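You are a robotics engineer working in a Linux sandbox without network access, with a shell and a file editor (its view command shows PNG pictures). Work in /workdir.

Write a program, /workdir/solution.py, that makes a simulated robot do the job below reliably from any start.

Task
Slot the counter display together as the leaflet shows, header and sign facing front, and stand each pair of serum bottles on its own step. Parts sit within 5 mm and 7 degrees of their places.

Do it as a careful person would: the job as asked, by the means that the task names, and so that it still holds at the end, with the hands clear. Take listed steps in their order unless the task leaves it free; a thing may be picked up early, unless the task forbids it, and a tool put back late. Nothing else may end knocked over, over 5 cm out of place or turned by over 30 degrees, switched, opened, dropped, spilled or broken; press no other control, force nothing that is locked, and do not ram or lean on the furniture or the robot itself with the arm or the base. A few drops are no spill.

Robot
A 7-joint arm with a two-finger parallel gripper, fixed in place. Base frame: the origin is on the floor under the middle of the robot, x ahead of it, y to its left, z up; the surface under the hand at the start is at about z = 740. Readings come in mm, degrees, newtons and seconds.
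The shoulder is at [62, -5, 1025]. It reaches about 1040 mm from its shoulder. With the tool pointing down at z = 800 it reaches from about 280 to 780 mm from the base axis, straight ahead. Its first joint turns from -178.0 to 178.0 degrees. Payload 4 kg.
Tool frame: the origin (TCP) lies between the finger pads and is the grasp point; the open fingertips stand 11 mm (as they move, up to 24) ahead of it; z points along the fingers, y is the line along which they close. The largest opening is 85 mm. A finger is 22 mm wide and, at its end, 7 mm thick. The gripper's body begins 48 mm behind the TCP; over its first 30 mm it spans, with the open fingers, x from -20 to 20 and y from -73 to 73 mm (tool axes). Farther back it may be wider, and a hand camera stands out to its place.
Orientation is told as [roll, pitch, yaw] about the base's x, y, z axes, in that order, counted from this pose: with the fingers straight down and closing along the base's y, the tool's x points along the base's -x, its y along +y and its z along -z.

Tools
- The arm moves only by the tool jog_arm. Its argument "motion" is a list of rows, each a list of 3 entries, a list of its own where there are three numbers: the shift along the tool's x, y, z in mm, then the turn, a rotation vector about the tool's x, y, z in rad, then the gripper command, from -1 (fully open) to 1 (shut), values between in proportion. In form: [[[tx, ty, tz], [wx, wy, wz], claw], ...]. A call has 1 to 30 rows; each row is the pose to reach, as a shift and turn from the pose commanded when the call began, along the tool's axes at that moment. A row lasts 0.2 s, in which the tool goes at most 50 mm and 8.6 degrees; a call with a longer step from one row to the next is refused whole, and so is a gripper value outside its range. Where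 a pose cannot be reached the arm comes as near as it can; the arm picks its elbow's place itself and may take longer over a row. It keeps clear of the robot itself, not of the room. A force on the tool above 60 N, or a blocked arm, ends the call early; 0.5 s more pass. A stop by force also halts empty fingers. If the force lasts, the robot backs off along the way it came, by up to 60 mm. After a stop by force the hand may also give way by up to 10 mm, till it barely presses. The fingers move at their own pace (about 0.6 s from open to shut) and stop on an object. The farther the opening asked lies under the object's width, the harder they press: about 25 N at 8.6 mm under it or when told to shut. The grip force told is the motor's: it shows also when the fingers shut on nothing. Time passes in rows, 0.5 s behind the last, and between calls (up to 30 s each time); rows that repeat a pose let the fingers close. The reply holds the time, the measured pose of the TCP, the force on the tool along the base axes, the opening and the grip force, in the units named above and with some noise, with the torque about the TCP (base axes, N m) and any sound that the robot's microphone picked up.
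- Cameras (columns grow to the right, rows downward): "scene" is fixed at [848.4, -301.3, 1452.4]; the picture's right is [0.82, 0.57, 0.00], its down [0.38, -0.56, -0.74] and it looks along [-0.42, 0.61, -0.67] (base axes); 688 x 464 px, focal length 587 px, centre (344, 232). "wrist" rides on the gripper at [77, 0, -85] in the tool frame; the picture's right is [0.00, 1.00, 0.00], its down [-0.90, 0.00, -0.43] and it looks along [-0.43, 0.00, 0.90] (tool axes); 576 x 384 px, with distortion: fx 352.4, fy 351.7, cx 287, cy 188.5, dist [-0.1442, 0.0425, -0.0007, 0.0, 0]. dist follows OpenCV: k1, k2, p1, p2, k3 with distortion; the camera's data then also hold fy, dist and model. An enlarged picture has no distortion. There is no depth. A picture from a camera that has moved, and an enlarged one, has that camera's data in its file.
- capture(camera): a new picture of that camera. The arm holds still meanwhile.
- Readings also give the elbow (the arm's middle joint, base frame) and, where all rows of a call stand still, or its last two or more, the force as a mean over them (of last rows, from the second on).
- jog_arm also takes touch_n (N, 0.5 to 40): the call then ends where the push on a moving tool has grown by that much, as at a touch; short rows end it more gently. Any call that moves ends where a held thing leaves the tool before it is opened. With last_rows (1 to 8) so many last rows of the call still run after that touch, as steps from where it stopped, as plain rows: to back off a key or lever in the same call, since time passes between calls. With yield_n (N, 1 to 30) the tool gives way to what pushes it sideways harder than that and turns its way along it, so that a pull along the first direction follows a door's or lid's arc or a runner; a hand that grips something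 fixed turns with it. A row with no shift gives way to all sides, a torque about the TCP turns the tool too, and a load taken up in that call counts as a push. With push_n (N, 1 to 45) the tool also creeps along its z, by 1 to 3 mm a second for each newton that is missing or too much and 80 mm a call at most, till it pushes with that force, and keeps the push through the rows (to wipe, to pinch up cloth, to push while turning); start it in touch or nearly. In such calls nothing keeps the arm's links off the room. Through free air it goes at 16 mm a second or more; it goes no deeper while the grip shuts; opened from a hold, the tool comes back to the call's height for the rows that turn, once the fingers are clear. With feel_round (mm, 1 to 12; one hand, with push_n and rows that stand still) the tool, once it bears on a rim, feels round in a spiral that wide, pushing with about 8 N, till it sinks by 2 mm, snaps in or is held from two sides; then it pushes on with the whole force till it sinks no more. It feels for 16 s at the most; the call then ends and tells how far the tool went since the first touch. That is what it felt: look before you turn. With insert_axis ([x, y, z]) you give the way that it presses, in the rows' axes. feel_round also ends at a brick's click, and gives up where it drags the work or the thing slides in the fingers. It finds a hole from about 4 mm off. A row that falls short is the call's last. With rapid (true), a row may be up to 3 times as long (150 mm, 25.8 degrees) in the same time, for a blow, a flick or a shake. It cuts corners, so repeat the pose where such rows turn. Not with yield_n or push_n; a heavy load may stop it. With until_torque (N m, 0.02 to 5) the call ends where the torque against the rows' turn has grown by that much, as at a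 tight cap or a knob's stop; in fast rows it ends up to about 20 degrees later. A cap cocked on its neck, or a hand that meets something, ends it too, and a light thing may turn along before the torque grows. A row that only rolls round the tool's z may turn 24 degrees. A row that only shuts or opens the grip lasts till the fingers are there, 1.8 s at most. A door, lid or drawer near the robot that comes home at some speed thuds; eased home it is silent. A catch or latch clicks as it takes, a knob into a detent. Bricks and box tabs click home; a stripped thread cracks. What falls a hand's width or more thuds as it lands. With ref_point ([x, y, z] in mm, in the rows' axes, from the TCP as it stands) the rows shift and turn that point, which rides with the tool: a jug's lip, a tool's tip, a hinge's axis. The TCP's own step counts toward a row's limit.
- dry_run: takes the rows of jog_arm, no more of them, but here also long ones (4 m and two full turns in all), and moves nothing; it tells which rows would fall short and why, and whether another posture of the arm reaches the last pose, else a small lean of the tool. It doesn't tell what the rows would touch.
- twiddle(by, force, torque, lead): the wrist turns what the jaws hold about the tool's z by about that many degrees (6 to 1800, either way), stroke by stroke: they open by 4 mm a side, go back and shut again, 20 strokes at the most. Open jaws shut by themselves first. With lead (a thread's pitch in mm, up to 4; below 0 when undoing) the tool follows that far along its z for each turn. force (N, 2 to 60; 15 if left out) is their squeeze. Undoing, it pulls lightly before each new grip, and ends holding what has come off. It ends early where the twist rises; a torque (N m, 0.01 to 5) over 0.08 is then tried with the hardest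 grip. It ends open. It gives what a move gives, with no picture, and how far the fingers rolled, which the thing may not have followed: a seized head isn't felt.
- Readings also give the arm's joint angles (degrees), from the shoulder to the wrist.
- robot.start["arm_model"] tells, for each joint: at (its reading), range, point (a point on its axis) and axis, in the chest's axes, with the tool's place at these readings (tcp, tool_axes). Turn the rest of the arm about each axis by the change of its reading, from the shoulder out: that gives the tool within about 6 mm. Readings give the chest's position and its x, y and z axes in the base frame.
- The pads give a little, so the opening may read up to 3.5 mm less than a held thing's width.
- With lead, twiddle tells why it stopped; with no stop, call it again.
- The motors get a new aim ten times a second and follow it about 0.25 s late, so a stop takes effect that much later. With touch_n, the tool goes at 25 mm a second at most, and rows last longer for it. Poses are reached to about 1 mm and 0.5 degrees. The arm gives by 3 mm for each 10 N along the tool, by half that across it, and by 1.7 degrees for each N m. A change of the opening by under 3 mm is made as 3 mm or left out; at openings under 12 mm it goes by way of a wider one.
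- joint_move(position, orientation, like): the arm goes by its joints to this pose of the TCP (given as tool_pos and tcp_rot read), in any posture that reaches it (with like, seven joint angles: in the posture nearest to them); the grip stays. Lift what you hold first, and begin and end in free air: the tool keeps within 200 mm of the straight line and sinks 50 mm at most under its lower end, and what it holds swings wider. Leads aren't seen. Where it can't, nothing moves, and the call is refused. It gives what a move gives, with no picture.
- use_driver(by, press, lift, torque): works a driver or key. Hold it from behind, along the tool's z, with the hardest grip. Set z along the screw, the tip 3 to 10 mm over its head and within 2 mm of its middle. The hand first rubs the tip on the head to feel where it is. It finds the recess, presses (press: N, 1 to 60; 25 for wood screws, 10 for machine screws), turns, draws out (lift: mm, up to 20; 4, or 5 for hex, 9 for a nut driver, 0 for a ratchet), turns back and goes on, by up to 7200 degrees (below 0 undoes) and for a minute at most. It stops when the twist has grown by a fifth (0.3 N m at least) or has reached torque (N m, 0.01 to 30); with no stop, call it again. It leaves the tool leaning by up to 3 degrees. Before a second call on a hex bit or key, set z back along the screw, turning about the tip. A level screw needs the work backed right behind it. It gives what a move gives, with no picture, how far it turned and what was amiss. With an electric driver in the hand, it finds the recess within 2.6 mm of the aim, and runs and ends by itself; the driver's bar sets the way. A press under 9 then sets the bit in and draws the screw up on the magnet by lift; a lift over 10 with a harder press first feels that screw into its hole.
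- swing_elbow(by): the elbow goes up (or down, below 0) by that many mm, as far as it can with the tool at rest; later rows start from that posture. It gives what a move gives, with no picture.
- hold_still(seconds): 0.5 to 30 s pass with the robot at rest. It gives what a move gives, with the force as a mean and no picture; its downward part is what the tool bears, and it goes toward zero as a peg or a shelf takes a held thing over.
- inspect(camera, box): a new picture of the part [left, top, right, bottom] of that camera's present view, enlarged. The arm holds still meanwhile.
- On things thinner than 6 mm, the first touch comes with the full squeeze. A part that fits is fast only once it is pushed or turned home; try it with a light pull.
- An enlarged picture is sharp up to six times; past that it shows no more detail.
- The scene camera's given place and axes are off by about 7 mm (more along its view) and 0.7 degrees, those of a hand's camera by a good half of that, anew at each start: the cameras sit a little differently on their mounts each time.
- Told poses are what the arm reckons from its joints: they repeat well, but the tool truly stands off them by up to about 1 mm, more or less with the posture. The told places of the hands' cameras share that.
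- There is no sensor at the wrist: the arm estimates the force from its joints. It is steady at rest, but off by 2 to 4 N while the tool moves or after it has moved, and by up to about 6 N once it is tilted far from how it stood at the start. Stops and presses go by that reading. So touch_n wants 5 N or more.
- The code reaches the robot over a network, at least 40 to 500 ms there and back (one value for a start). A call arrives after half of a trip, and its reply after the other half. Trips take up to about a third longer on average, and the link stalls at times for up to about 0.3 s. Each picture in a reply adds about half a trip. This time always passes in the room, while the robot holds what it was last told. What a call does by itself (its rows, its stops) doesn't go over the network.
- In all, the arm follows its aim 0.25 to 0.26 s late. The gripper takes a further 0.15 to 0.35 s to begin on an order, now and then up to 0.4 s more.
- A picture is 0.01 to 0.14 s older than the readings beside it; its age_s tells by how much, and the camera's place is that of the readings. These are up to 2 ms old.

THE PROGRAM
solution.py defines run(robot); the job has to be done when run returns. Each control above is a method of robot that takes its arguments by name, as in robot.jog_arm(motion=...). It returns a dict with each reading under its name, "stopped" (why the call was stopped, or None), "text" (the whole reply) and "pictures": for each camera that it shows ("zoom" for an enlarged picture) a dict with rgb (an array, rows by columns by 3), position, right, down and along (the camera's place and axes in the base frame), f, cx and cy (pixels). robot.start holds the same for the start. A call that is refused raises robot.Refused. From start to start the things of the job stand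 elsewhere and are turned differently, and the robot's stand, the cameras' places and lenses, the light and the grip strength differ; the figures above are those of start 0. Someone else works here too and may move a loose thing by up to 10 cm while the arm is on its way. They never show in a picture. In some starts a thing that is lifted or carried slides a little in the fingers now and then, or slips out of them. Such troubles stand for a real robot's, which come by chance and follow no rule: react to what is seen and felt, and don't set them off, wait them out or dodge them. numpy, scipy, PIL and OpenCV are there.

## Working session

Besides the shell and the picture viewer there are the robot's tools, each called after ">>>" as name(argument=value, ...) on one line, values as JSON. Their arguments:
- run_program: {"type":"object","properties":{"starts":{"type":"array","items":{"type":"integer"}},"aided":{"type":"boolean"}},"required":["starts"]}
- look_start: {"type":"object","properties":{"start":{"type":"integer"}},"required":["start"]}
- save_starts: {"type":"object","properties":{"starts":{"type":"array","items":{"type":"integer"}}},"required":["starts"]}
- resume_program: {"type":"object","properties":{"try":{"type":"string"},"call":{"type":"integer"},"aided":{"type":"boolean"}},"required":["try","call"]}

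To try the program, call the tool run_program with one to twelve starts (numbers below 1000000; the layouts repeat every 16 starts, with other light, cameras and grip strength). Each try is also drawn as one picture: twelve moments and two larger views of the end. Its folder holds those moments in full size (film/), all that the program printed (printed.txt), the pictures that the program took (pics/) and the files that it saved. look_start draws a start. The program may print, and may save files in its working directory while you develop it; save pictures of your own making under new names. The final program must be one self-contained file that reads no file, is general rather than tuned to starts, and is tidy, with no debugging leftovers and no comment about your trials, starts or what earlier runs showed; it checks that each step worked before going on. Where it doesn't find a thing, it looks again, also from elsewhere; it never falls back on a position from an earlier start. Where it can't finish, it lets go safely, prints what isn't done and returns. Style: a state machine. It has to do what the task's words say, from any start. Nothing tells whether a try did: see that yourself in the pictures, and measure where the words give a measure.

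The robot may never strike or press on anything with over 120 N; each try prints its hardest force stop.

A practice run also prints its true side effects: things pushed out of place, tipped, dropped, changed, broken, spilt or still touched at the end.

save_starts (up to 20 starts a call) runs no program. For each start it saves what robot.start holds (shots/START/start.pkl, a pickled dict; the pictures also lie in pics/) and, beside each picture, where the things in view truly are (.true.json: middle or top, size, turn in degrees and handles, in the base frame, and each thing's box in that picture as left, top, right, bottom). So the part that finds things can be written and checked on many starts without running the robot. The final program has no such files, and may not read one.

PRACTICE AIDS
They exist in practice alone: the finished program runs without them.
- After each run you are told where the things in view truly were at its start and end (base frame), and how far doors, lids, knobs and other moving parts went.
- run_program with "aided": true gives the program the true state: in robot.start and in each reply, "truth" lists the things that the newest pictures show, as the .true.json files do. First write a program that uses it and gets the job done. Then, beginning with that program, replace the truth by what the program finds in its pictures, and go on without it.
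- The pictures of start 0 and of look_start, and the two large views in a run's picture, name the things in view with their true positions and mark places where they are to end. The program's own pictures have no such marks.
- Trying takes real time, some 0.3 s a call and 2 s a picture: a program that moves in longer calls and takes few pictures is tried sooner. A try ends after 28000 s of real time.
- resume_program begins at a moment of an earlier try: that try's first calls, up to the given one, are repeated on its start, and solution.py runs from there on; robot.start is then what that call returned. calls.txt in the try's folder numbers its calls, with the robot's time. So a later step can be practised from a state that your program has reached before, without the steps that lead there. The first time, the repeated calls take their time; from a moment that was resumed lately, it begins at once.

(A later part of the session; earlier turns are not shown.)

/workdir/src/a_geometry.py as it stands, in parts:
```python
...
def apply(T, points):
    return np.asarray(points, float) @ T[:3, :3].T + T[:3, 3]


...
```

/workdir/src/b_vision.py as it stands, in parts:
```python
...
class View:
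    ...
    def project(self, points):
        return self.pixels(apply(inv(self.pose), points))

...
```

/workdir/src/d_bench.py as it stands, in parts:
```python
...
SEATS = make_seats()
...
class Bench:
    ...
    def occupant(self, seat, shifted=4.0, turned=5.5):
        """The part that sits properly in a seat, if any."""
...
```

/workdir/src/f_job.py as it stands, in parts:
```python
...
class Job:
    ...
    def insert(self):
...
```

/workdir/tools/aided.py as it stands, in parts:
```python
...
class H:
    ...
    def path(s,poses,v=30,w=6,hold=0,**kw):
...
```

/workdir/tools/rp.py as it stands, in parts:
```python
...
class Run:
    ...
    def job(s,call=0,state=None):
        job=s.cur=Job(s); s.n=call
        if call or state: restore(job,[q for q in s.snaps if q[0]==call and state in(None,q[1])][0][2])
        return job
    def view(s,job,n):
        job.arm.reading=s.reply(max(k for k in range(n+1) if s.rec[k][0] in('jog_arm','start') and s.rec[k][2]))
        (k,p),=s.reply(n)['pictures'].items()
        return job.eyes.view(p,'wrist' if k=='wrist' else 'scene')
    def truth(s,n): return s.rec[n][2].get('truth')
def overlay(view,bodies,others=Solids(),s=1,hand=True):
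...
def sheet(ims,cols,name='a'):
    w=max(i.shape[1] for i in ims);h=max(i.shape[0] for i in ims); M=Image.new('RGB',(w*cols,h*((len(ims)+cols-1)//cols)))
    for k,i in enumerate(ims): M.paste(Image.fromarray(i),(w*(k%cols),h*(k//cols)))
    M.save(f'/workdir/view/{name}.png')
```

>>> run_program(starts=[108,109,110,111,113,114,115,116,122,121], aided=true)

```text
start 108: the program ran to its end; ended at 476 s after 325 calls; force stops 0; side effects: none; picture: runs/016_start108/film.png
truly, at the start (base frame, mm): display side middle [419.0, 433.0, 824.0], turned -45.0 degrees; display side middle [376.0, 475.0, 824.0], turned -45.0 degrees; display step middle [818.0, 252.0, 763.0], turned -45.0 degrees; serum bottle middle [549.0, 211.0, 782.0], turned 156.0 degrees; serum bottle middle [419.0, 337.0, 782.0], turned -121.0 degrees; display step middle [762.0, 196.0, 763.0], turned -45.0 degrees; serum bottle middle [640.0, 124.0, 782.0], turned -106.0 degrees; serum bottle middle [494.0, 245.0, 782.0], turned -45.0 degrees; display step middle [705.0, 139.0, 763.0], turned -45.0 degrees; serum bottle middle [453.0, 286.0, 782.0], turned -70.0 degrees; serum bottle middle [576.0, 163.0, 782.0], turned 5.0 degrees; display header middle [468.0, 610.0, 800.0], turned -45.0 degrees; display sign middle [313.0, 546.0, 769.0], turned -45.0 degrees
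truly, at the end (base frame, mm): display side middle [651.0, 337.0, 830.0], turned -45.0 degrees; display side middle [552.0, 436.0, 830.0], turned -45.0 degrees; display step middle [634.0, 418.0, 867.0], turned -45.0 degrees; serum bottle middle [582.0, 321.0, 850.0], turned 170.0 degrees; serum bottle middle [537.0, 365.0, 850.0], turned -125.0 degrees; display step middle [596.0, 381.0, 837.0], turned -45.0 degrees; serum bottle middle [619.0, 359.0, 880.0], turned -82.0 degrees; serum bottle middle [574.0, 402.0, 880.0], turned -32.0 degrees; display step middle [559.0, 343.0, 807.0], turned -45.0 degrees; serum bottle middle [610.0, 441.0, 910.0], turned -64.0 degrees; serum bottle middle [656.0, 395.0, 910.0], turned 15.0 degrees; display header middle [658.0, 443.0, 912.0], turned -45.0 degrees; display sign middle [526.0, 310.0, 781.0], turned -45.0 degrees; display work board middle [564.0, 352.0, 750.0], turned -45.0 degrees; display plinth middle [594.0, 380.0, 761.0], turned -45.0 degrees
The display stands complete.

start 109: the program ran to its end; ended at 614 s after 328 calls; force stops 0; side effects: none; picture: runs/016_start109/film.png
truly, at the start (base frame, mm): display side middle [206.0, 503.0, 824.0], turned -45.0 degrees; display side middle [164.0, 546.0, 824.0], turned -45.0 degrees; display step middle [606.0, 323.0, 763.0], turned -45.0 degrees; serum bottle middle [341.0, 281.0, 782.0], turned 108.0 degrees; serum bottle middle [199.0, 397.0, 782.0], turned -95.0 degrees; display step middle [549.0, 267.0, 763.0], turned -45.0 degrees; serum bottle middle [404.0, 192.0, 782.0], turned 30.0 degrees; serum bottle middle [282.0, 330.0, 782.0], turned -7.0 degrees; display step middle [493.0, 210.0, 763.0], turned -45.0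 degrees; serum bottle middle [248.0, 375.0, 782.0], turned 91.0 degrees; serum bottle middle [363.0, 233.0, 782.0], turned 5.0 degrees; display header middle [256.0, 680.0, 800.0], turned -45.0 degrees; display sign middle [100.0, 617.0, 769.0], turned -45.0 degrees; display plinth middle [380.0, 451.0, 761.0], turned -45.0 degrees; display work board middle [351.0, 422.0, 750.0], turned -45.0 degrees; display leaflet middle [616.0, 611.0, 873.0], turned -53.0 degrees
truly, at the end (base frame, mm): display side middle [437.0, 407.0, 830.0], turned -45.0 degrees; display side middle [338.0, 506.0, 830.0], turned -45.0 degrees; display step middle [418.0, 488.0, 867.0], turned 135.0 degrees; serum bottle middle [322.0, 437.0, 850.0], turned 118.0 degrees; serum bottle middle [366.0, 391.0, 850.0], turned -114.0 degrees; display step middle [382.0, 450.0, 837.0], turned 135.0 degrees; serum bottle middle [358.0, 473.0, 880.0], turned 54.0 degrees; serum bottle middle [405.0, 428.0, 880.0], turned -24.0 degrees; display step middle [345.0, 414.0, 807.0], turned 135.0 degrees; serum bottle middle [442.0, 466.0, 910.0], turned 81.0 degrees; serum bottle middle [396.0, 511.0, 910.0], turned 14.0 degrees; display header middle [443.0, 514.0, 912.0], turned -45.0 degrees; display sign middle [313.0, 382.0, 781.0], turned -45.0 degrees; display work board middle [351.0, 422.0, 750.0], turned -45.0 degrees; display plinth middle [381.0, 451.0, 761.0], turned -45.0 degrees
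The display stands complete.

start 110: the program ran to its end; ended at 517 s after 328 calls; force stops 0; side effects: none; picture: runs/016_start110/film.png
truly, at the start (base frame, mm): display side middle [277.0, 574.0, 824.0], turned -45.0 degrees; display side middle [235.0, 617.0, 824.0], turned -45.0 degrees; display step middle [677.0, 394.0, 763.0], turned -45.0 degrees; serum bottle middle [393.0, 345.0, 782.0], turned -20.0 degrees; serum bottle middle [257.0, 493.0, 782.0], turned 98.0 degrees; display step middle [620.0, 337.0, 763.0], turned -45.0 degrees; serum bottle middle [475.0, 263.0, 782.0], turned 30.0 degrees; serum bottle middle [352.0, 386.0, 782.0], turned -45.0 degrees; display step middle [564.0, 281.0, 763.0], turned -45.0 degrees; serum bottle middle [311.0, 427.0, 782.0], turned -70.0 degrees; serum bottle middle [438.0, 291.0, 782.0], turned 114.0 degrees; display header middle [327.0, 751.0, 800.0], turned -45.0 degrees; display sign middle [171.0, 687.0, 769.0], turned -45.0 degrees; display work board middle [422.0, 493.0, 750.0], turned -45.0 degrees; display plinth middle [451.0, 522.0, 761.0], turned -45.0 degrees
truly, at the end (base frame, mm): display side middle [507.0, 480.0, 830.0], turned -45.0 degrees; display side middle [409.0, 580.0, 830.0], turned -45.0 degrees; display step middle [490.0, 562.0, 867.0], turned 135.0 degrees; serum bottle middle [392.0, 511.0, 850.0], turned -4.0 degrees; serum bottle middle [438.0, 465.0, 850.0], turned 78.0 degrees; display step middle [453.0, 524.0, 837.0], turned 135.0 degrees; serum bottle middle [475.0, 502.0, 880.0], turned 49.0 degrees; serum bottle middle [430.0, 547.0, 880.0], turned -39.0 degrees; display step middle [414.0, 488.0, 807.0], turned 135.0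 degrees; serum bottle middle [513.0, 540.0, 910.0], turned -79.0 degrees; serum bottle middle [467.0, 583.0, 910.0], turned 160.0 degrees; display header middle [515.0, 586.0, 912.0], turned -45.0 degrees; display sign middle [382.0, 454.0, 781.0], turned -46.0 degrees; display work board middle [422.0, 493.0, 750.0], turned -45.0 degrees; display plinth middle [451.0, 523.0, 761.0], turned -45.0 degrees
The display stands complete.

start 111: the program ran to its end; ended at 480 s after 325 calls; force stops 0; side effects: none; picture: runs/016_start111/film.png
truly, at the start (base frame, mm): display side middle [383.0, 397.0, 824.0], turned -45.0 degrees; display side middle [341.0, 440.0, 824.0], turned -45.0 degrees; display step middle [783.0, 217.0, 763.0], turned -45.0 degrees; serum bottle middle [502.0, 184.0, 782.0], turned -126.0 degrees; serum bottle middle [376.0, 291.0, 782.0], turned -95.0 degrees; display step middle [726.0, 161.0, 763.0], turned -45.0 degrees; serum bottle middle [598.0, 97.0, 782.0], turned -76.0 degrees; serum bottle middle [458.0, 209.0, 782.0], turned -45.0 degrees; display step middle [670.0, 104.0, 763.0], turned -45.0 degrees; serum bottle middle [417.0, 250.0, 782.0], turned -70.0 degrees; serum bottle middle [540.0, 127.0, 782.0], turned 5.0 degrees; display header middle [433.0, 574.0, 800.0], turned -45.0 degrees; display sign middle [277.0, 511.0, 769.0], turned -45.0 degrees; display work board middle [528.0, 316.0, 750.0], turned -45.0 degrees; display plinth middle [557.0, 345.0, 761.0], turned -45.0 degrees
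truly, at the end (base frame, mm): display side middle [615.0, 301.0, 830.0], turned -45.0 degrees; display side middle [516.0, 400.0, 830.0], turned -45.0 degrees; display step middle [598.0, 382.0, 867.0], turned -45.0 degrees; serum bottle middle [545.0, 285.0, 850.0], turned -115.0 degrees; serum bottle middle [500.0, 330.0, 850.0], turned -113.0 degrees; display step middle [560.0, 345.0, 837.0], turned -45.0 degrees; serum bottle middle [583.0, 323.0, 880.0], turned -54.0 degrees; serum bottle middle [537.0, 368.0, 880.0], turned -19.0 degrees; display step middle [522.0, 308.0, 807.0], turned -45.0 degrees; serum bottle middle [576.0, 404.0, 910.0], turned -70.0 degrees; serum bottle middle [620.0, 359.0, 910.0], turned 33.0 degrees; display header middle [622.0, 407.0, 912.0], turned -45.0 degrees; display sign middle [490.0, 276.0, 781.0], turned -45.0 degrees; display work board middle [529.0, 317.0, 750.0], turned -45.0 degrees; display plinth middle [559.0, 345.0, 761.0], turned -45.0 degrees
The display stands complete.

start 113: the program ran to its end; ended at 468 s after 339 calls; force stops 0; side effects: none; picture: runs/016_start113/film.png
truly, at the start (base frame, mm): display side middle [383.0, 397.0, 824.0], turned -45.0 degrees; display side middle [341.0, 440.0, 824.0], turned -45.0 degrees; display step middle [783.0, 217.0, 763.0], turned -45.0 degrees; serum bottle middle [499.0, 185.0, 782.0], turned -29.0 degrees; serum bottle middle [367.0, 291.0, 782.0], turned 71.0 degrees; display step middle [726.0, 161.0, 763.0], turned -45.0 degrees; serum bottle middle [581.0, 86.0, 782.0], turned 30.0 degrees; serum bottle middle [458.0, 209.0, 782.0], turned -45.0 degrees; display step middle [670.0, 104.0, 763.0], turned -45.0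 degrees; serum bottle middle [417.0, 250.0, 782.0], turned -70.0 degrees; serum bottle middle [540.0, 127.0, 782.0], turned 5.0 degrees; display header middle [433.0, 574.0, 800.0], turned -45.0 degrees; display sign middle [277.0, 511.0, 769.0], turned -45.0 degrees; display work board middle [528.0, 316.0, 750.0], turned -45.0 degrees; display plinth middle [557.0, 345.0, 761.0], turned -45.0 degrees
truly, at the end (base frame, mm): display side middle [613.0, 305.0, 830.0], turned -45.0 degrees; display side middle [514.0, 404.0, 830.0], turned -45.0 degrees; display step middle [595.0, 386.0, 867.0], turned -45.0 degrees; serum bottle middle [543.0, 289.0, 850.0], turned -21.0 degrees; serum bottle middle [497.0, 335.0, 850.0], turned 66.0 degrees; display step middle [557.0, 349.0, 837.0], turned -45.0 degrees; serum bottle middle [580.0, 327.0, 880.0], turned 45.0 degrees; serum bottle middle [533.0, 373.0, 880.0], turned -15.0 degrees; display step middle [520.0, 312.0, 807.0], turned -45.0 degrees; serum bottle middle [572.0, 410.0, 910.0], turned -54.0 degrees; serum bottle middle [618.0, 363.0, 910.0], turned 41.0 degrees; display header middle [620.0, 410.0, 912.0], turned -45.0 degrees; display sign middle [487.0, 278.0, 781.0], turned -45.0 degrees; display work board middle [528.0, 316.0, 750.0], turned -45.0 degrees; display plinth middle [557.0, 347.0, 761.0], turned -45.0 degrees
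The display stands complete.

start 114: the program ran to its end; ended at 539 s after 326 calls; force stops 0; side effects: none; picture: runs/016_start114/film.png
truly, at the start (base frame, mm): display side middle [313.0, 397.0, 824.0], turned -45.0 degrees; display side middle [270.0, 440.0, 824.0], turned -45.0 degrees; display step middle [712.0, 217.0, 763.0], turned -45.0 degrees; serum bottle middle [429.0, 168.0, 782.0], turned -20.0 degrees; serum bottle middle [293.0, 315.0, 782.0], turned 21.0 degrees; display step middle [655.0, 161.0, 763.0], turned -45.0 degrees; serum bottle middle [511.0, 86.0, 782.0], turned 30.0 degrees; serum bottle middle [387.0, 209.0, 782.0], turned -45.0 degrees; display step middle [599.0, 104.0, 763.0], turned -45.0 degrees; serum bottle middle [346.0, 250.0, 782.0], turned -70.0 degrees; serum bottle middle [485.0, 136.0, 782.0], turned -149.0 degrees; display header middle [362.0, 574.0, 800.0], turned -45.0 degrees; display sign middle [206.0, 511.0, 769.0], turned -45.0 degrees; display work board middle [458.0, 316.0, 750.0], turned -45.0 degrees; display plinth middle [486.0, 345.0, 761.0], turned -45.0 degrees
truly, at the end (base frame, mm): display side middle [546.0, 302.0, 830.0], turned -45.0 degrees; display side middle [446.0, 400.0, 830.0], turned -45.0 degrees; display step middle [527.0, 383.0, 867.0], turned -45.0 degrees; serum bottle middle [476.0, 284.0, 850.0], turned -21.0 degrees; serum bottle middle [429.0, 330.0, 850.0], turned 7.0 degrees; display step middle [490.0, 345.0, 837.0], turned -45.0 degrees; serum bottle middle [513.0, 323.0, 880.0], turned 42.0 degrees; serum bottle middle [468.0, 367.0, 880.0], turned -32.0 degrees; display step middle [453.0, 307.0, 807.0], turned -44.0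 degrees; serum bottle middle [505.0, 407.0, 910.0], turned -63.0 degrees; serum bottle middle [550.0, 362.0, 910.0], turned -128.0 degrees; display header middle [553.0, 407.0, 912.0], turned -45.0 degrees; display sign middle [419.0, 276.0, 781.0], turned -45.0 degrees; display work board middle [458.0, 317.0, 750.0], turned -45.0 degrees; display plinth middle [489.0, 344.0, 761.0], turned -45.0 degrees
The display stands complete.

start 115: the program ran to its end; ended at 774 s after 408 calls; force stops 0; side effects: none; picture: runs/016_start115/film.png
truly, at the start (base frame, mm): display side middle [277.0, 574.0, 824.0], turned -45.0 degrees; display side middle [235.0, 617.0, 824.0], turned -45.0 degrees; display step middle [677.0, 394.0, 763.0], turned -45.0 degrees; serum bottle middle [393.0, 345.0, 782.0], turned -20.0 degrees; serum bottle middle [252.0, 500.0, 782.0], turned -98.0 degrees; display step middle [620.0, 337.0, 763.0], turned -45.0 degrees; serum bottle middle [475.0, 263.0, 782.0], turned 30.0 degrees; serum bottle middle [358.0, 399.0, 782.0], turned 75.0 degrees; display step middle [564.0, 281.0, 763.0], turned -45.0 degrees; serum bottle middle [311.0, 427.0, 782.0], turned -70.0 degrees; serum bottle middle [434.0, 304.0, 782.0], turned 5.0 degrees; display header middle [327.0, 751.0, 800.0], turned -45.0 degrees; display sign middle [171.0, 687.0, 769.0], turned -45.0 degrees; display work board middle [422.0, 493.0, 750.0], turned -45.0 degrees; display plinth middle [451.0, 522.0, 761.0], turned -45.0 degrees
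truly, at the end (base frame, mm): display side middle [508.0, 480.0, 830.0], turned -45.0 degrees; display side middle [409.0, 579.0, 830.0], turned -45.0 degrees; display step middle [490.0, 561.0, 867.0], turned 134.0 degrees; serum bottle middle [392.0, 510.0, 850.0], turned -4.0 degrees; serum bottle middle [438.0, 464.0, 850.0], turned -122.0 degrees; display step middle [453.0, 523.0, 837.0], turned 135.0 degrees; serum bottle middle [431.0, 546.0, 880.0], turned 52.0 degrees; serum bottle middle [477.0, 500.0, 880.0], turned 66.0 degrees; display step middle [415.0, 486.0, 807.0], turned 135.0 degrees; serum bottle middle [512.0, 537.0, 910.0], turned -82.0 degrees; serum bottle middle [468.0, 583.0, 910.0], turned 25.0 degrees; display header middle [516.0, 586.0, 912.0], turned -45.0 degrees; display sign middle [357.0, 484.0, 795.0], turned -45.0 degrees; display work board middle [422.0, 492.0, 750.0], turned -45.0 degrees; display plinth middle [452.0, 522.0, 761.0], turned -45.0 degrees
Stopped: too many looks for a way to take the sign
Not done: sign

start 116: the program ran to its end; ended at 649 s after 375 calls; force stops 0; side effects: none; picture: runs/016_start116/film.png
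truly, at the start (base frame, mm): display side middle [383.0, 468.0, 824.0], turned -45.0 degrees; display side middle [341.0, 511.0, 824.0], turned -45.0 degrees; display step middle [783.0, 288.0, 763.0], turned -45.0 degrees; serum bottle middle [503.0, 256.0, 782.0], turned -175.0 degrees; serum bottle middle [376.0, 362.0, 782.0], turned -95.0 degrees; display step middle [726.0, 231.0, 763.0], turned -45.0 degrees; serum bottle middle [581.0, 157.0, 782.0], turned 30.0 degrees; serum bottle middle [458.0, 280.0, 782.0], turned -45.0 degrees; display step middle [670.0, 175.0, 763.0], turned -45.0 degrees; serum bottle middle [417.0, 321.0, 782.0], turned -70.0 degrees; serum bottle middle [540.0, 198.0, 782.0], turned 5.0 degrees; display header middle [433.0, 645.0, 800.0], turned -45.0 degrees; display sign middle [277.0, 581.0, 769.0], turned -45.0 degrees; display work board middle [528.0, 387.0, 750.0], turned -45.0 degrees
truly, at the end (base frame, mm): display side middle [614.0, 376.0, 830.0], turned -45.0 degrees; display side middle [515.0, 475.0, 830.0], turned -45.0 degrees; display step middle [597.0, 457.0, 867.0], turned -45.0 degrees; serum bottle middle [544.0, 359.0, 850.0], turned -176.0 degrees; serum bottle middle [499.0, 406.0, 850.0], turned -103.0 degrees; display step middle [558.0, 420.0, 837.0], turned -45.0 degrees; serum bottle middle [582.0, 397.0, 880.0], turned 65.0 degrees; serum bottle middle [538.0, 443.0, 880.0], turned -24.0 degrees; display step middle [521.0, 383.0, 807.0], turned -45.0 degrees; serum bottle middle [575.0, 481.0, 910.0], turned -69.0 degrees; serum bottle middle [620.0, 435.0, 910.0], turned 27.0 degrees; display header middle [622.0, 482.0, 912.0], turned -45.0 degrees; display sign middle [488.0, 349.0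, 781.0], turned -45.0 degrees; display work board middle [529.0, 387.0, 750.0], turned -45.0 degrees; display plinth middle [558.0, 418.0, 761.0], turned -45.0 degrees
The display stands complete.

start 122: the program ran to its end; ended at 195 s after 98 calls; force stops 0; side effects: none; picture: runs/016_start122/film.png
truly, at the start (base frame, mm): display side middle [454.0, 468.0, 824.0], turned -45.0 degrees; display side middle [412.0, 511.0, 824.0], turned -45.0 degrees; display step middle [853.0, 288.0, 763.0], turned -45.0 degrees; serum bottle middle [570.0, 239.0, 782.0], turned -20.0 degrees; serum bottle middle [436.0, 355.0, 782.0], turned 142.0 degrees; display step middle [797.0, 231.0, 763.0], turned -45.0 degrees; serum bottle middle [652.0, 157.0, 782.0], turned 30.0 degrees; serum bottle middle [529.0, 280.0, 782.0], turned -45.0 degrees; display step middle [740.0, 175.0, 763.0], turned -45.0 degrees; serum bottle middle [488.0, 321.0, 782.0], turned -70.0 degrees; serum bottle middle [611.0, 198.0, 782.0], turned 5.0 degrees; display header middle [503.0, 645.0, 800.0], turned -45.0 degrees; display sign middle [348.0, 581.0, 769.0], turned -45.0 degrees; display work board middle [599.0, 387.0, 750.0], turned -45.0 degrees; display plinth middle [628.0, 416.0, 761.0], turned -45.0 degrees
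truly, at the end (base frame, mm): display side middle [684.0, 374.0, 830.0], turned -45.0 degrees; display side middle [605.0, 423.0, 777.0], turned -155.0 degrees; display step middle [853.0, 288.0, 763.0], turned -45.0 degrees; serum bottle middle [570.0, 239.0, 782.0], turned -20.0 degrees; serum bottle middle [435.0, 355.0, 782.0], turned 142.0 degrees; display step middle [797.0, 231.0, 763.0], turned -45.0 degrees; serum bottle middle [652.0, 157.0, 782.0], turned 30.0 degrees; serum bottle middle [529.0, 280.0, 782.0], turned -45.0 degrees; display step middle [740.0, 175.0, 763.0], turned -45.0 degrees; serum bottle middle [488.0, 321.0, 782.0], turned -70.0 degrees; serum bottle middle [611.0, 198.0, 782.0], turned 5.0 degrees; display header middle [503.0, 645.0, 800.0], turned -45.0 degrees; display sign middle [348.0, 582.0, 769.0], turned -45.0 degrees; display work board middle [599.0, 387.0, 750.0], turned -45.0 degrees; display plinth middle [628.0, 416.0, 761.0], turned -45.0 degrees
Stopped: too many looks for a way to take the left side
Not done: left side, front step, middle step, top step, header, left purple bottle, right purple bottle, left yellow bottle, right yellow bottle, left pink bottle, right pink bottle, sign

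start 121: the program ran to its end; ended at 512 s after 270 calls; force stops 0; side effects: none; picture: runs/016_start121/film.png
truly, at the start (base frame, mm): display side middle [348.0, 503.0, 824.0], turned -45.0 degrees; display side middle [305.0, 546.0, 824.0], turned -45.0 degrees; display step middle [747.0, 323.0, 763.0], turned -45.0 degrees; serum bottle middle [464.0, 274.0, 782.0], turned -20.0 degrees; serum bottle middle [341.0, 397.0, 782.0], turned -95.0 degrees; display step middle [691.0, 267.0, 763.0], turned -45.0 degrees; serum bottle middle [546.0, 192.0, 782.0], turned 30.0 degrees; serum bottle middle [423.0, 315.0, 782.0], turned -45.0 degrees; display step middle [634.0, 210.0, 763.0], turned -45.0 degrees; serum bottle middle [397.0, 351.0, 782.0], turned -71.0 degrees; serum bottle middle [505.0, 233.0, 782.0], turned 5.0 degrees; display header middle [397.0, 680.0, 800.0], turned -45.0 degrees; display sign middle [242.0, 617.0, 769.0], turned -45.0 degrees; display work board middle [493.0, 422.0, 750.0], turned -45.0 degrees; display plinth middle [522.0, 451.0, 761.0], turned -45.0 degrees
truly, at the end (base frame, mm): display side middle [580.0, 407.0, 830.0], turned -45.0 degrees; display side middle [480.0, 505.0, 830.0], turned -44.0 degrees; display step middle [561.0, 488.0, 867.0], turned -44.0 degrees; serum bottle middle [464.0, 275.0, 782.0], turned -20.0 degrees; serum bottle middle [341.0, 398.0, 782.0], turned -95.0 degrees; display step middle [524.0, 450.0, 837.0], turned -45.0 degrees; serum bottle middle [546.0, 192.0, 782.0], turned 30.0 degrees; serum bottle middle [423.0, 316.0, 782.0], turned -45.0 degrees; display step middle [486.0, 412.0, 807.0], turned -44.0 degrees; serum bottle middle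 [398.0, 351.0, 782.0], turned -71.0 degrees; serum bottle middle [505.0, 233.0, 782.0], turned 5.0 degrees; display header middle [381.0, 667.0, 761.0], turned -45.0 degrees; display sign middle [242.0, 617.0, 769.0], turned -45.0 degrees; display plinth middle [523.0, 450.0, 761.0], turned -45.0 degrees; display work board middle [493.0, 422.0, 750.0], turned -45.0 degrees
Stopped: too many looks for a way to take the header
Not done: header, left purple bottle, right purple bottle, left yellow bottle, right yellow bottle, left pink bottle, right pink bottle, sign
```

```bash
cd /workdir && python tools/lg.py 016 9
```

```text
== 016_start108 layout 12 476s The display stands complete.
   header       147 242s aim>insert slip(0.6 -0.6 4.6 0.1 -0.4 -0.0) fit 1342/0.88 err(-1.1 1.2 -0.3) tilt 11/10 | base fit 2692/0.96 err(-0.9 1.4 -0.2) tilt 0/0
== 016_start109 layout 13 613s The display stands complete.
== 016_start110 layout 14 516s The display stands complete.
   left purple  173 312s aim>insert slip(0.1 -1.4 4.1 0.3 -0.5 0.0) fit 478/0.47 err(-1.1 0.8 -2.7) tilt 1/0 | base fit 2406/0.93 err(-0.1 0.2 0.1) tilt 0/0
== 016_start111 layout 15 479s The display stands complete.
== 016_start113 layout 1 468s The display stands complete.
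   right side   32 71s aim>insert slip(2.1 -0.4 -3.7 -0.3 0.0 -0.1) fit 1147/0.92 err(-0.7 1.2 1.7) tilt 0/0 | base fit 1343/0.98 err(-1.6 1.8 -0.1) tilt 0/0
   top step     112 178s approach>search  fit 1075/0.08 err(-16.2 64.9 -1.3) tilt 0/0
   top step     116 190s search>choose missing [] step(263.3 2.9 15.9)t0 err(-2.7 0.4 -1.5) tilt 0/0 cpu9
   sign         322 448s aim>insert slip(0.7 0.1 4.1 -0.3 0.2 0.2) fit 286/0.95 err(-1.0 0.2 -1.1) tilt 1/0 | base fit 1838/0.90 err(-1.8 0.2 -0.9) tilt 0/0
== 016_start114 layout 2 538s The display stands complete.
== 016_start115 layout 3 772s Stopped: too many looks for a way to take the sign
Not done: sign
   middle step     ! 102 stopped in row 5: the held thing left the tool; the commanded pose is  [] F [1.4, -0.4, -0.6] w 0.0
   middle step  101 213s carry>EXC 
   middle step  102 217s recover>search 
   middle step  105 232s search>choose missing []  err(2.6 -1.2 -1.4) tilt 0/0 cpu9
   top step     152 324s aim>insert slip(-3.6 -0.5 1.1 -0.0 0.1 0.2) fit 750/0.95 err(1.1 -1.0 -1.4) tilt 1/1 | base fit 2040/0.96 err(1.5 -1.3 -1.5) tilt 0/0
   sign         336 624s aim>carry slip(0.9 -1.5 -4.0 -0.5 0.6 0.5) fit 330/0.89 err(1.4 -1.3 -0.8) tilt 1/0 | base fit 1771/0.90 err(1.7 -0.7 -1.1) tilt 0/0
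   sign         362 669s aim>carry slip(2.0 -0.5 -2.1 -0.4 0.9 0.4) fit 296/0.92 err(1.0 -0.1 -0.9) tilt 1/1 | base fit 1755/0.90 err(1.7 -0.5 -1.0) tilt 0/0
   sign            ! 365 stopped in row 8: the held thing left the tool; the commanded pose is  [] F [0.5, -1.5, -0.6] w 0.0
   sign         364 676s carry>EXC 
== 016_start116 layout 4 648s The display stands complete.
   top step     124 235s aim>insert slip(-1.0 -0.9 3.8 1.3 -0.6 0.4) fit 772/0.89 err(0.5 1.2 -1.7) tilt 3/2 | base fit 1460/0.97 err(-0.2 0.7 -1.8) tilt 0/0
   right purple    ! 194 stopped in row 5: the held thing left the tool; the commanded pose is  [] F [-0.4, 0.4, -1.5] w 0.0
   right purple 193 353s carry>EXC 
   right purple 194 358s recover>search 
   right purple 197 373s search>choose missing []  err(-0.1 0.8 -1.9) tilt 0/0
   left pink bo    ! 287 stopped in row 4: the held thing left the tool; the commanded pose is  [] F [0.6, 0.3, -1.3] w 0.0
   left pink bo 286 501s carry>EXC 
   left pink bo 287 505s recover>search 
   left pink bo 290 524s search>choose missing []  err(-0.2 0.8 -1.2) tilt 0/0
== 016_start121 layout 9 512s Stopped: too many looks for a way to take the header
Not done: header, left purple bottle, right purple bottle, left yellow bottle, right yellow bottle, left pink bottle, right pink bottle, sign
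   top step        ! 124 stopped in row 4: the held thing left the tool; the commanded pose is  [] F [0.8, -0.4, 0.1] w 0.0
   top step     123 191s carry>EXC 
   top step     124 195s recover>search 
   top step     127 206s search>choose missing []  err(0.7 0.1 -1.0) tilt 0/0 cpu10
   header          ! 173 stopped in row 6: the held thing left the tool; the commanded pose is  ['heard: thud'] F [0.1, 0.0, -1.8] w 0.0
   header       172 277s carry>EXC 
   header       173 281s recover>search 
   header       176 293s search>choose missing [] head(184.2 155.4 49.8)t7 err(1.0 0.3 -0.9) tilt 0/0 cpu10
   header       186 313s approach>search  fit 332/0.34 err(436.8 102.7 36.4) tilt 7/101
== 016_start122 layout 10 194s Stopped: too many looks for a way to take the left side
Not done: left side, front step, middle step, top step, header, left purple bottle, right purple bottle, left yellow bottle, right yellow bottle
   left side       ! 55 stopped in row 10: the held thing left the tool; the commanded pose is [] F [0.5, 0.2, -1.0] w 0.0
   left side    54 108s carry>EXC 
   left side    55 113s recover>search 
   left side    58 131s search>choose missing [] side(-20.2 -11.1 28.8)t90 err(-1.7 -0.6 -2.9) tilt 0/0
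   left side    68 131s choose>search 
   left side    68 152s search>choose missing [] side(-20.3 -11.1 28.7)t90 err(-1.9 -0.6 -3.0) tilt 0/0
   left side    78 152s choose>search 
   left side    78 173s search>choose missing [] side(-20.4 -11.0 28.8)t90 err(-1.9 -0.6 -2.8) tilt 0/0
   left side    88 173s choose>search 
```

```bash
cd /workdir && cat > /tmp/t.py <<'EOF'
import sys; sys.path.insert(0,'/workdir/tools')
from rp import *
ims=[]
for name,n0 in (('016_start115',366),('016_start121',176),('016_start122',58)):
    r=Run(name); ns=[k for k in range(n0,n0+12) if r.rec[k][0]=='capture'][:2]; n1=[q[0] for q in r.snaps if q[0]>n0+3 and q[1]=='choose'][0]; job=r.job(n1,'choose')
    ims+=[overlay(r.view(job,n),[b for b in job.bench.parts if not any(job.bench.occupant(s) is b for s in SEATS) and not b.shape.round],job.bench.racks,hand=False) for n in ns]
sheet(ims,2)
for name in ('016_start115','016_start116','016_start121','016_start122','013_start104'):
    r=Run(name)
    for n,c in enumerate(r.rec):
        if c[2] and c[2]['stopped'] and 'left the tool' in c[2]['stopped']:
            p=[q[2] for q in r.rec[:n] if q[2] and 'tool_pos' in q[2]][-1]; print(name,n,c[2]['stopped'][11:18],np.array(c[2]['tool_pos'])-p['tool_pos'])
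EOF
python /tmp/t.py; tail -9 runs/016_start115/log.txt | cut -c1-120 | head -4
```

```text
016_start115 102 row 5:  [  1.   -0.9 126.6]
016_start115 365 row 8:  [-68.3  76.2  64.9]
016_start116 194 row 5:  [ -0.7  -0.8 121.7]
016_start116 287 row 4:  [ 4.1  0.7 90.5]
016_start121 124 row 4:  [  0.    0.5 109.1]
016_start121 173 row 6:  [  3.7  -4.1 166.3]
016_start122 55 row 10: [174.9 -39.4  42.3]
013_start104 96 row 4:  [ -0.6   0.5 112.7]
365 681s recover>search 
368 703s search>choose missing [] sign(-41.1 -92.6 45.1)t1 err(2.3 -1.3 -1.3) tilt 0/0
378 703s choose>search 
378 726s search>choose missing [] sign(-41.0 -92.6 45.0)t1 err(2.6 -1.4 -1.5) tilt 0/0
```

View /workdir/view/a.png

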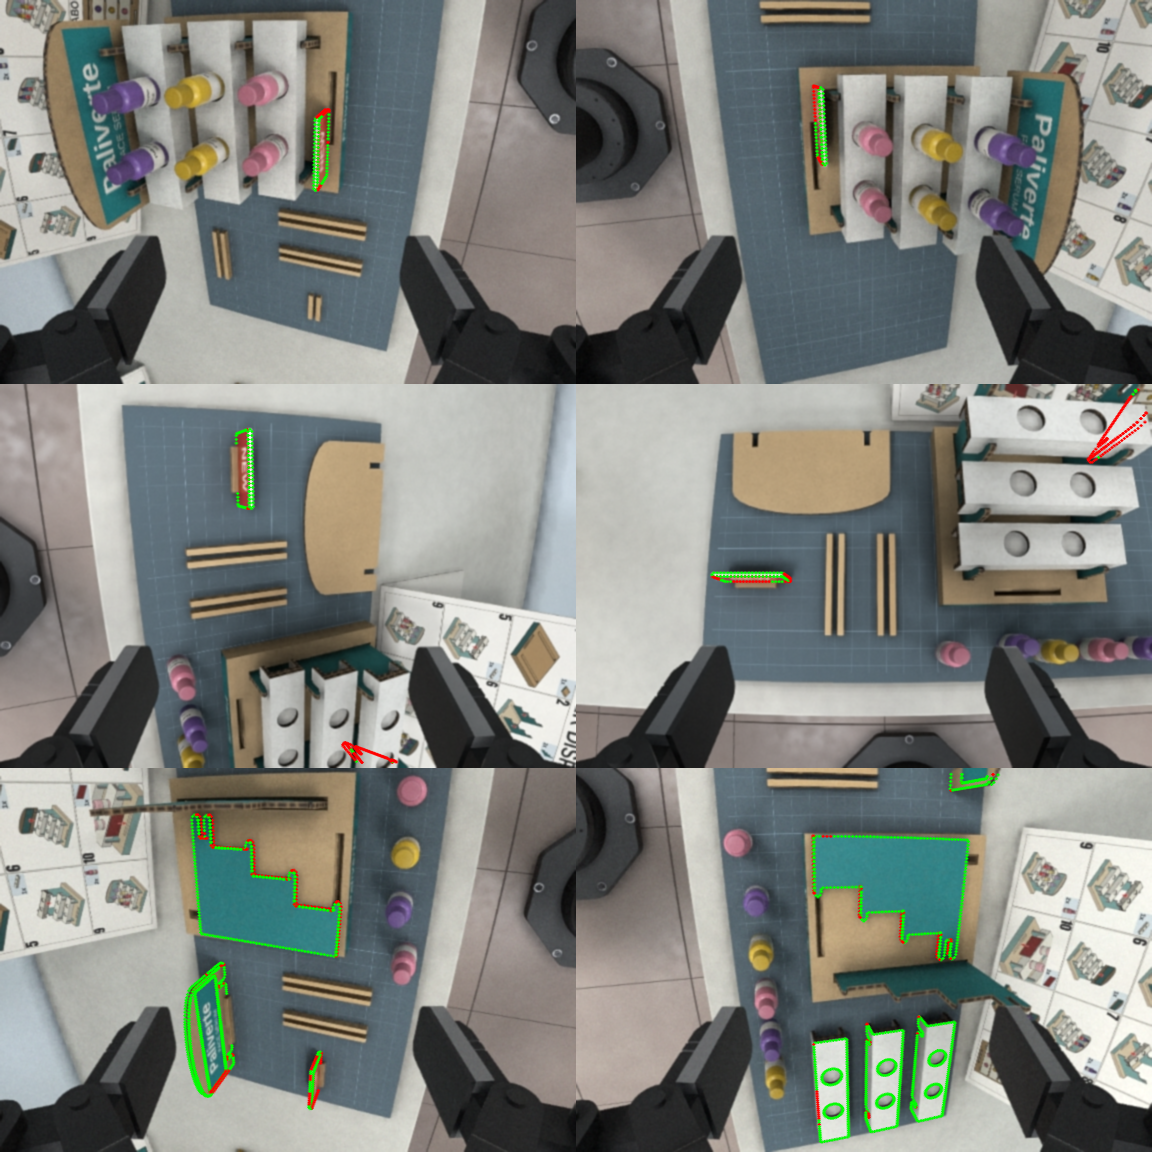

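```bash
cd /workdir && grep -A9 "approach sign" runs/016_start115/log.txt | cut -c1-165 | head -12; grep -h -A5 "approach sign" runs/016_start1{08,09,10,11,13,14,16}/log.txt | grep -E "insert>" | cut -c1-100; cat > /tmp/t.py <<'EOF'
import sys; sys.path.insert(0,'/workdir/tools')
from rp import *
r=Run('016_start121'); print([t for t in r.truth(178) or r.truth(179) or r.truth(180) if 'header' in t['name'] or 'board' in t['name']])
job=r.job(186); b=job.bench
ims=[]
for n in [k for k in range(176,186) if r.rec[k][0]=='capture'][:2]:
    v=r.view(job,n); im=overlay(v,[],s=3,hand=False)
    for T,h in zip(b.racks.poses,b.racks.halves):
        for p in v.project(apply(T,np.array([[i,j,k] for i in(-1,1) for j in(-1,1) for k in (1,)])*h)): cv2.circle(im,tuple(np.round((p+.5)*3).astype(int)),2,(255,0,0),-1)
    c=(v.project(apply(b.frame,(-230,-40,0)))*3).astype(int); ims.append(im[max(c[1]-280,0):c[1]+280,max(c[0]-330,0):c[0]+300])
sheet(ims,2)
EOF
python /tmp/t.py
```

```text
324 597s choose>approach sign cost 5.0 to 'sign' lean 0.0 0.0 tilt 1
324 606s approach>grasp  fit 463/0.96 err(3.2 -0.6 -2.7) tilt 1/0
328 617s grasp>carry w 4.0
336 624s aim>carry slip(0.9 -1.5 -4.0 -0.5 0.6 0.5) fit 330/0.89 err(1.4 -1.3 -0.8) tilt 1/0 | base fit 1771/0.90 err(1.7 -0.7 -1.1) tilt 0/0
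339 634s aim>insert slip(-1.0 0.9 2.1 0.0 0.4 -0.5) fit 315/0.93 err(2.0 -0.3 -1.9) tilt 1/1 | base fit 0/0.00 err(1.7 -0.7 -1.1) tilt 0/0
341 642s insert>release stops [] left 0.9 F(0.1 -3.8 4.1) probes 7
348 646s verify>choose misfit(0.4 -0.4 0.1) 0.9 fit 435/0.97 err(2.6 -0.3 -2.5) tilt 1/0
350 646s choose>approach sign cost 5.1 to 'sign' lean 0.0 0.0 tilt 1
350 650s approach>grasp  fit 444/0.98 err(2.1 -0.2 -2.5) tilt 1/0
354 662s grasp>carry w 4.0
362 669s aim>carry slip(2.0 -0.5 -2.1 -0.4 0.9 0.4) fit 296/0.92 err(1.0 -0.1 -0.9) tilt 1/1 | base fit 1755/0.90 err(1.7 -0.5 -1.0) tilt 0/0
   ! 365 stopped in row 8: the held thing left the tool; the commanded pose is  [] F [0.5, -1.5, -0.6] w 0.0
310 460s insert>release stops [] left -0.2 F(1.3 -0.1 5.3) probes 7
313 595s insert>release stops [1.0] left 1.0 F(1.2 0.9 2.5) probes 7
313 501s insert>release stops [] left 0.4 F(-2.9 1.1 6.9) probes 7
310 464s insert>release stops [] left 0.4 F(-0.1 -2.3 6.5) probes 7
324 454s insert>release stops [] left 0.2 F(-0.2 -0.4 7.6) probes 7
310 521s insert>release stops [13.5] left 0.8 F(-1.1 0.5 6.4) probes 7
360 631s insert>release stops [] left 0.2 F(-0.1 -1.3 5.4) probes 7
[{'name': 'display header', 'centre': [381.0, 667.0, 761.0], 'size': [196.0, 6.0, 105.0], 'yaw': -45.0, 'tilt': 101, 'foot_top_z': [748.0, 774.0]}, {'name': 'display work board', 'centre': [493.0, 422.0, 750.0], 'size': [760.0, 320.0, 20.0], 'yaw': -45.0, 'tilt': 0, 'foot_top_z': [740.0, 760.0]}]
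```

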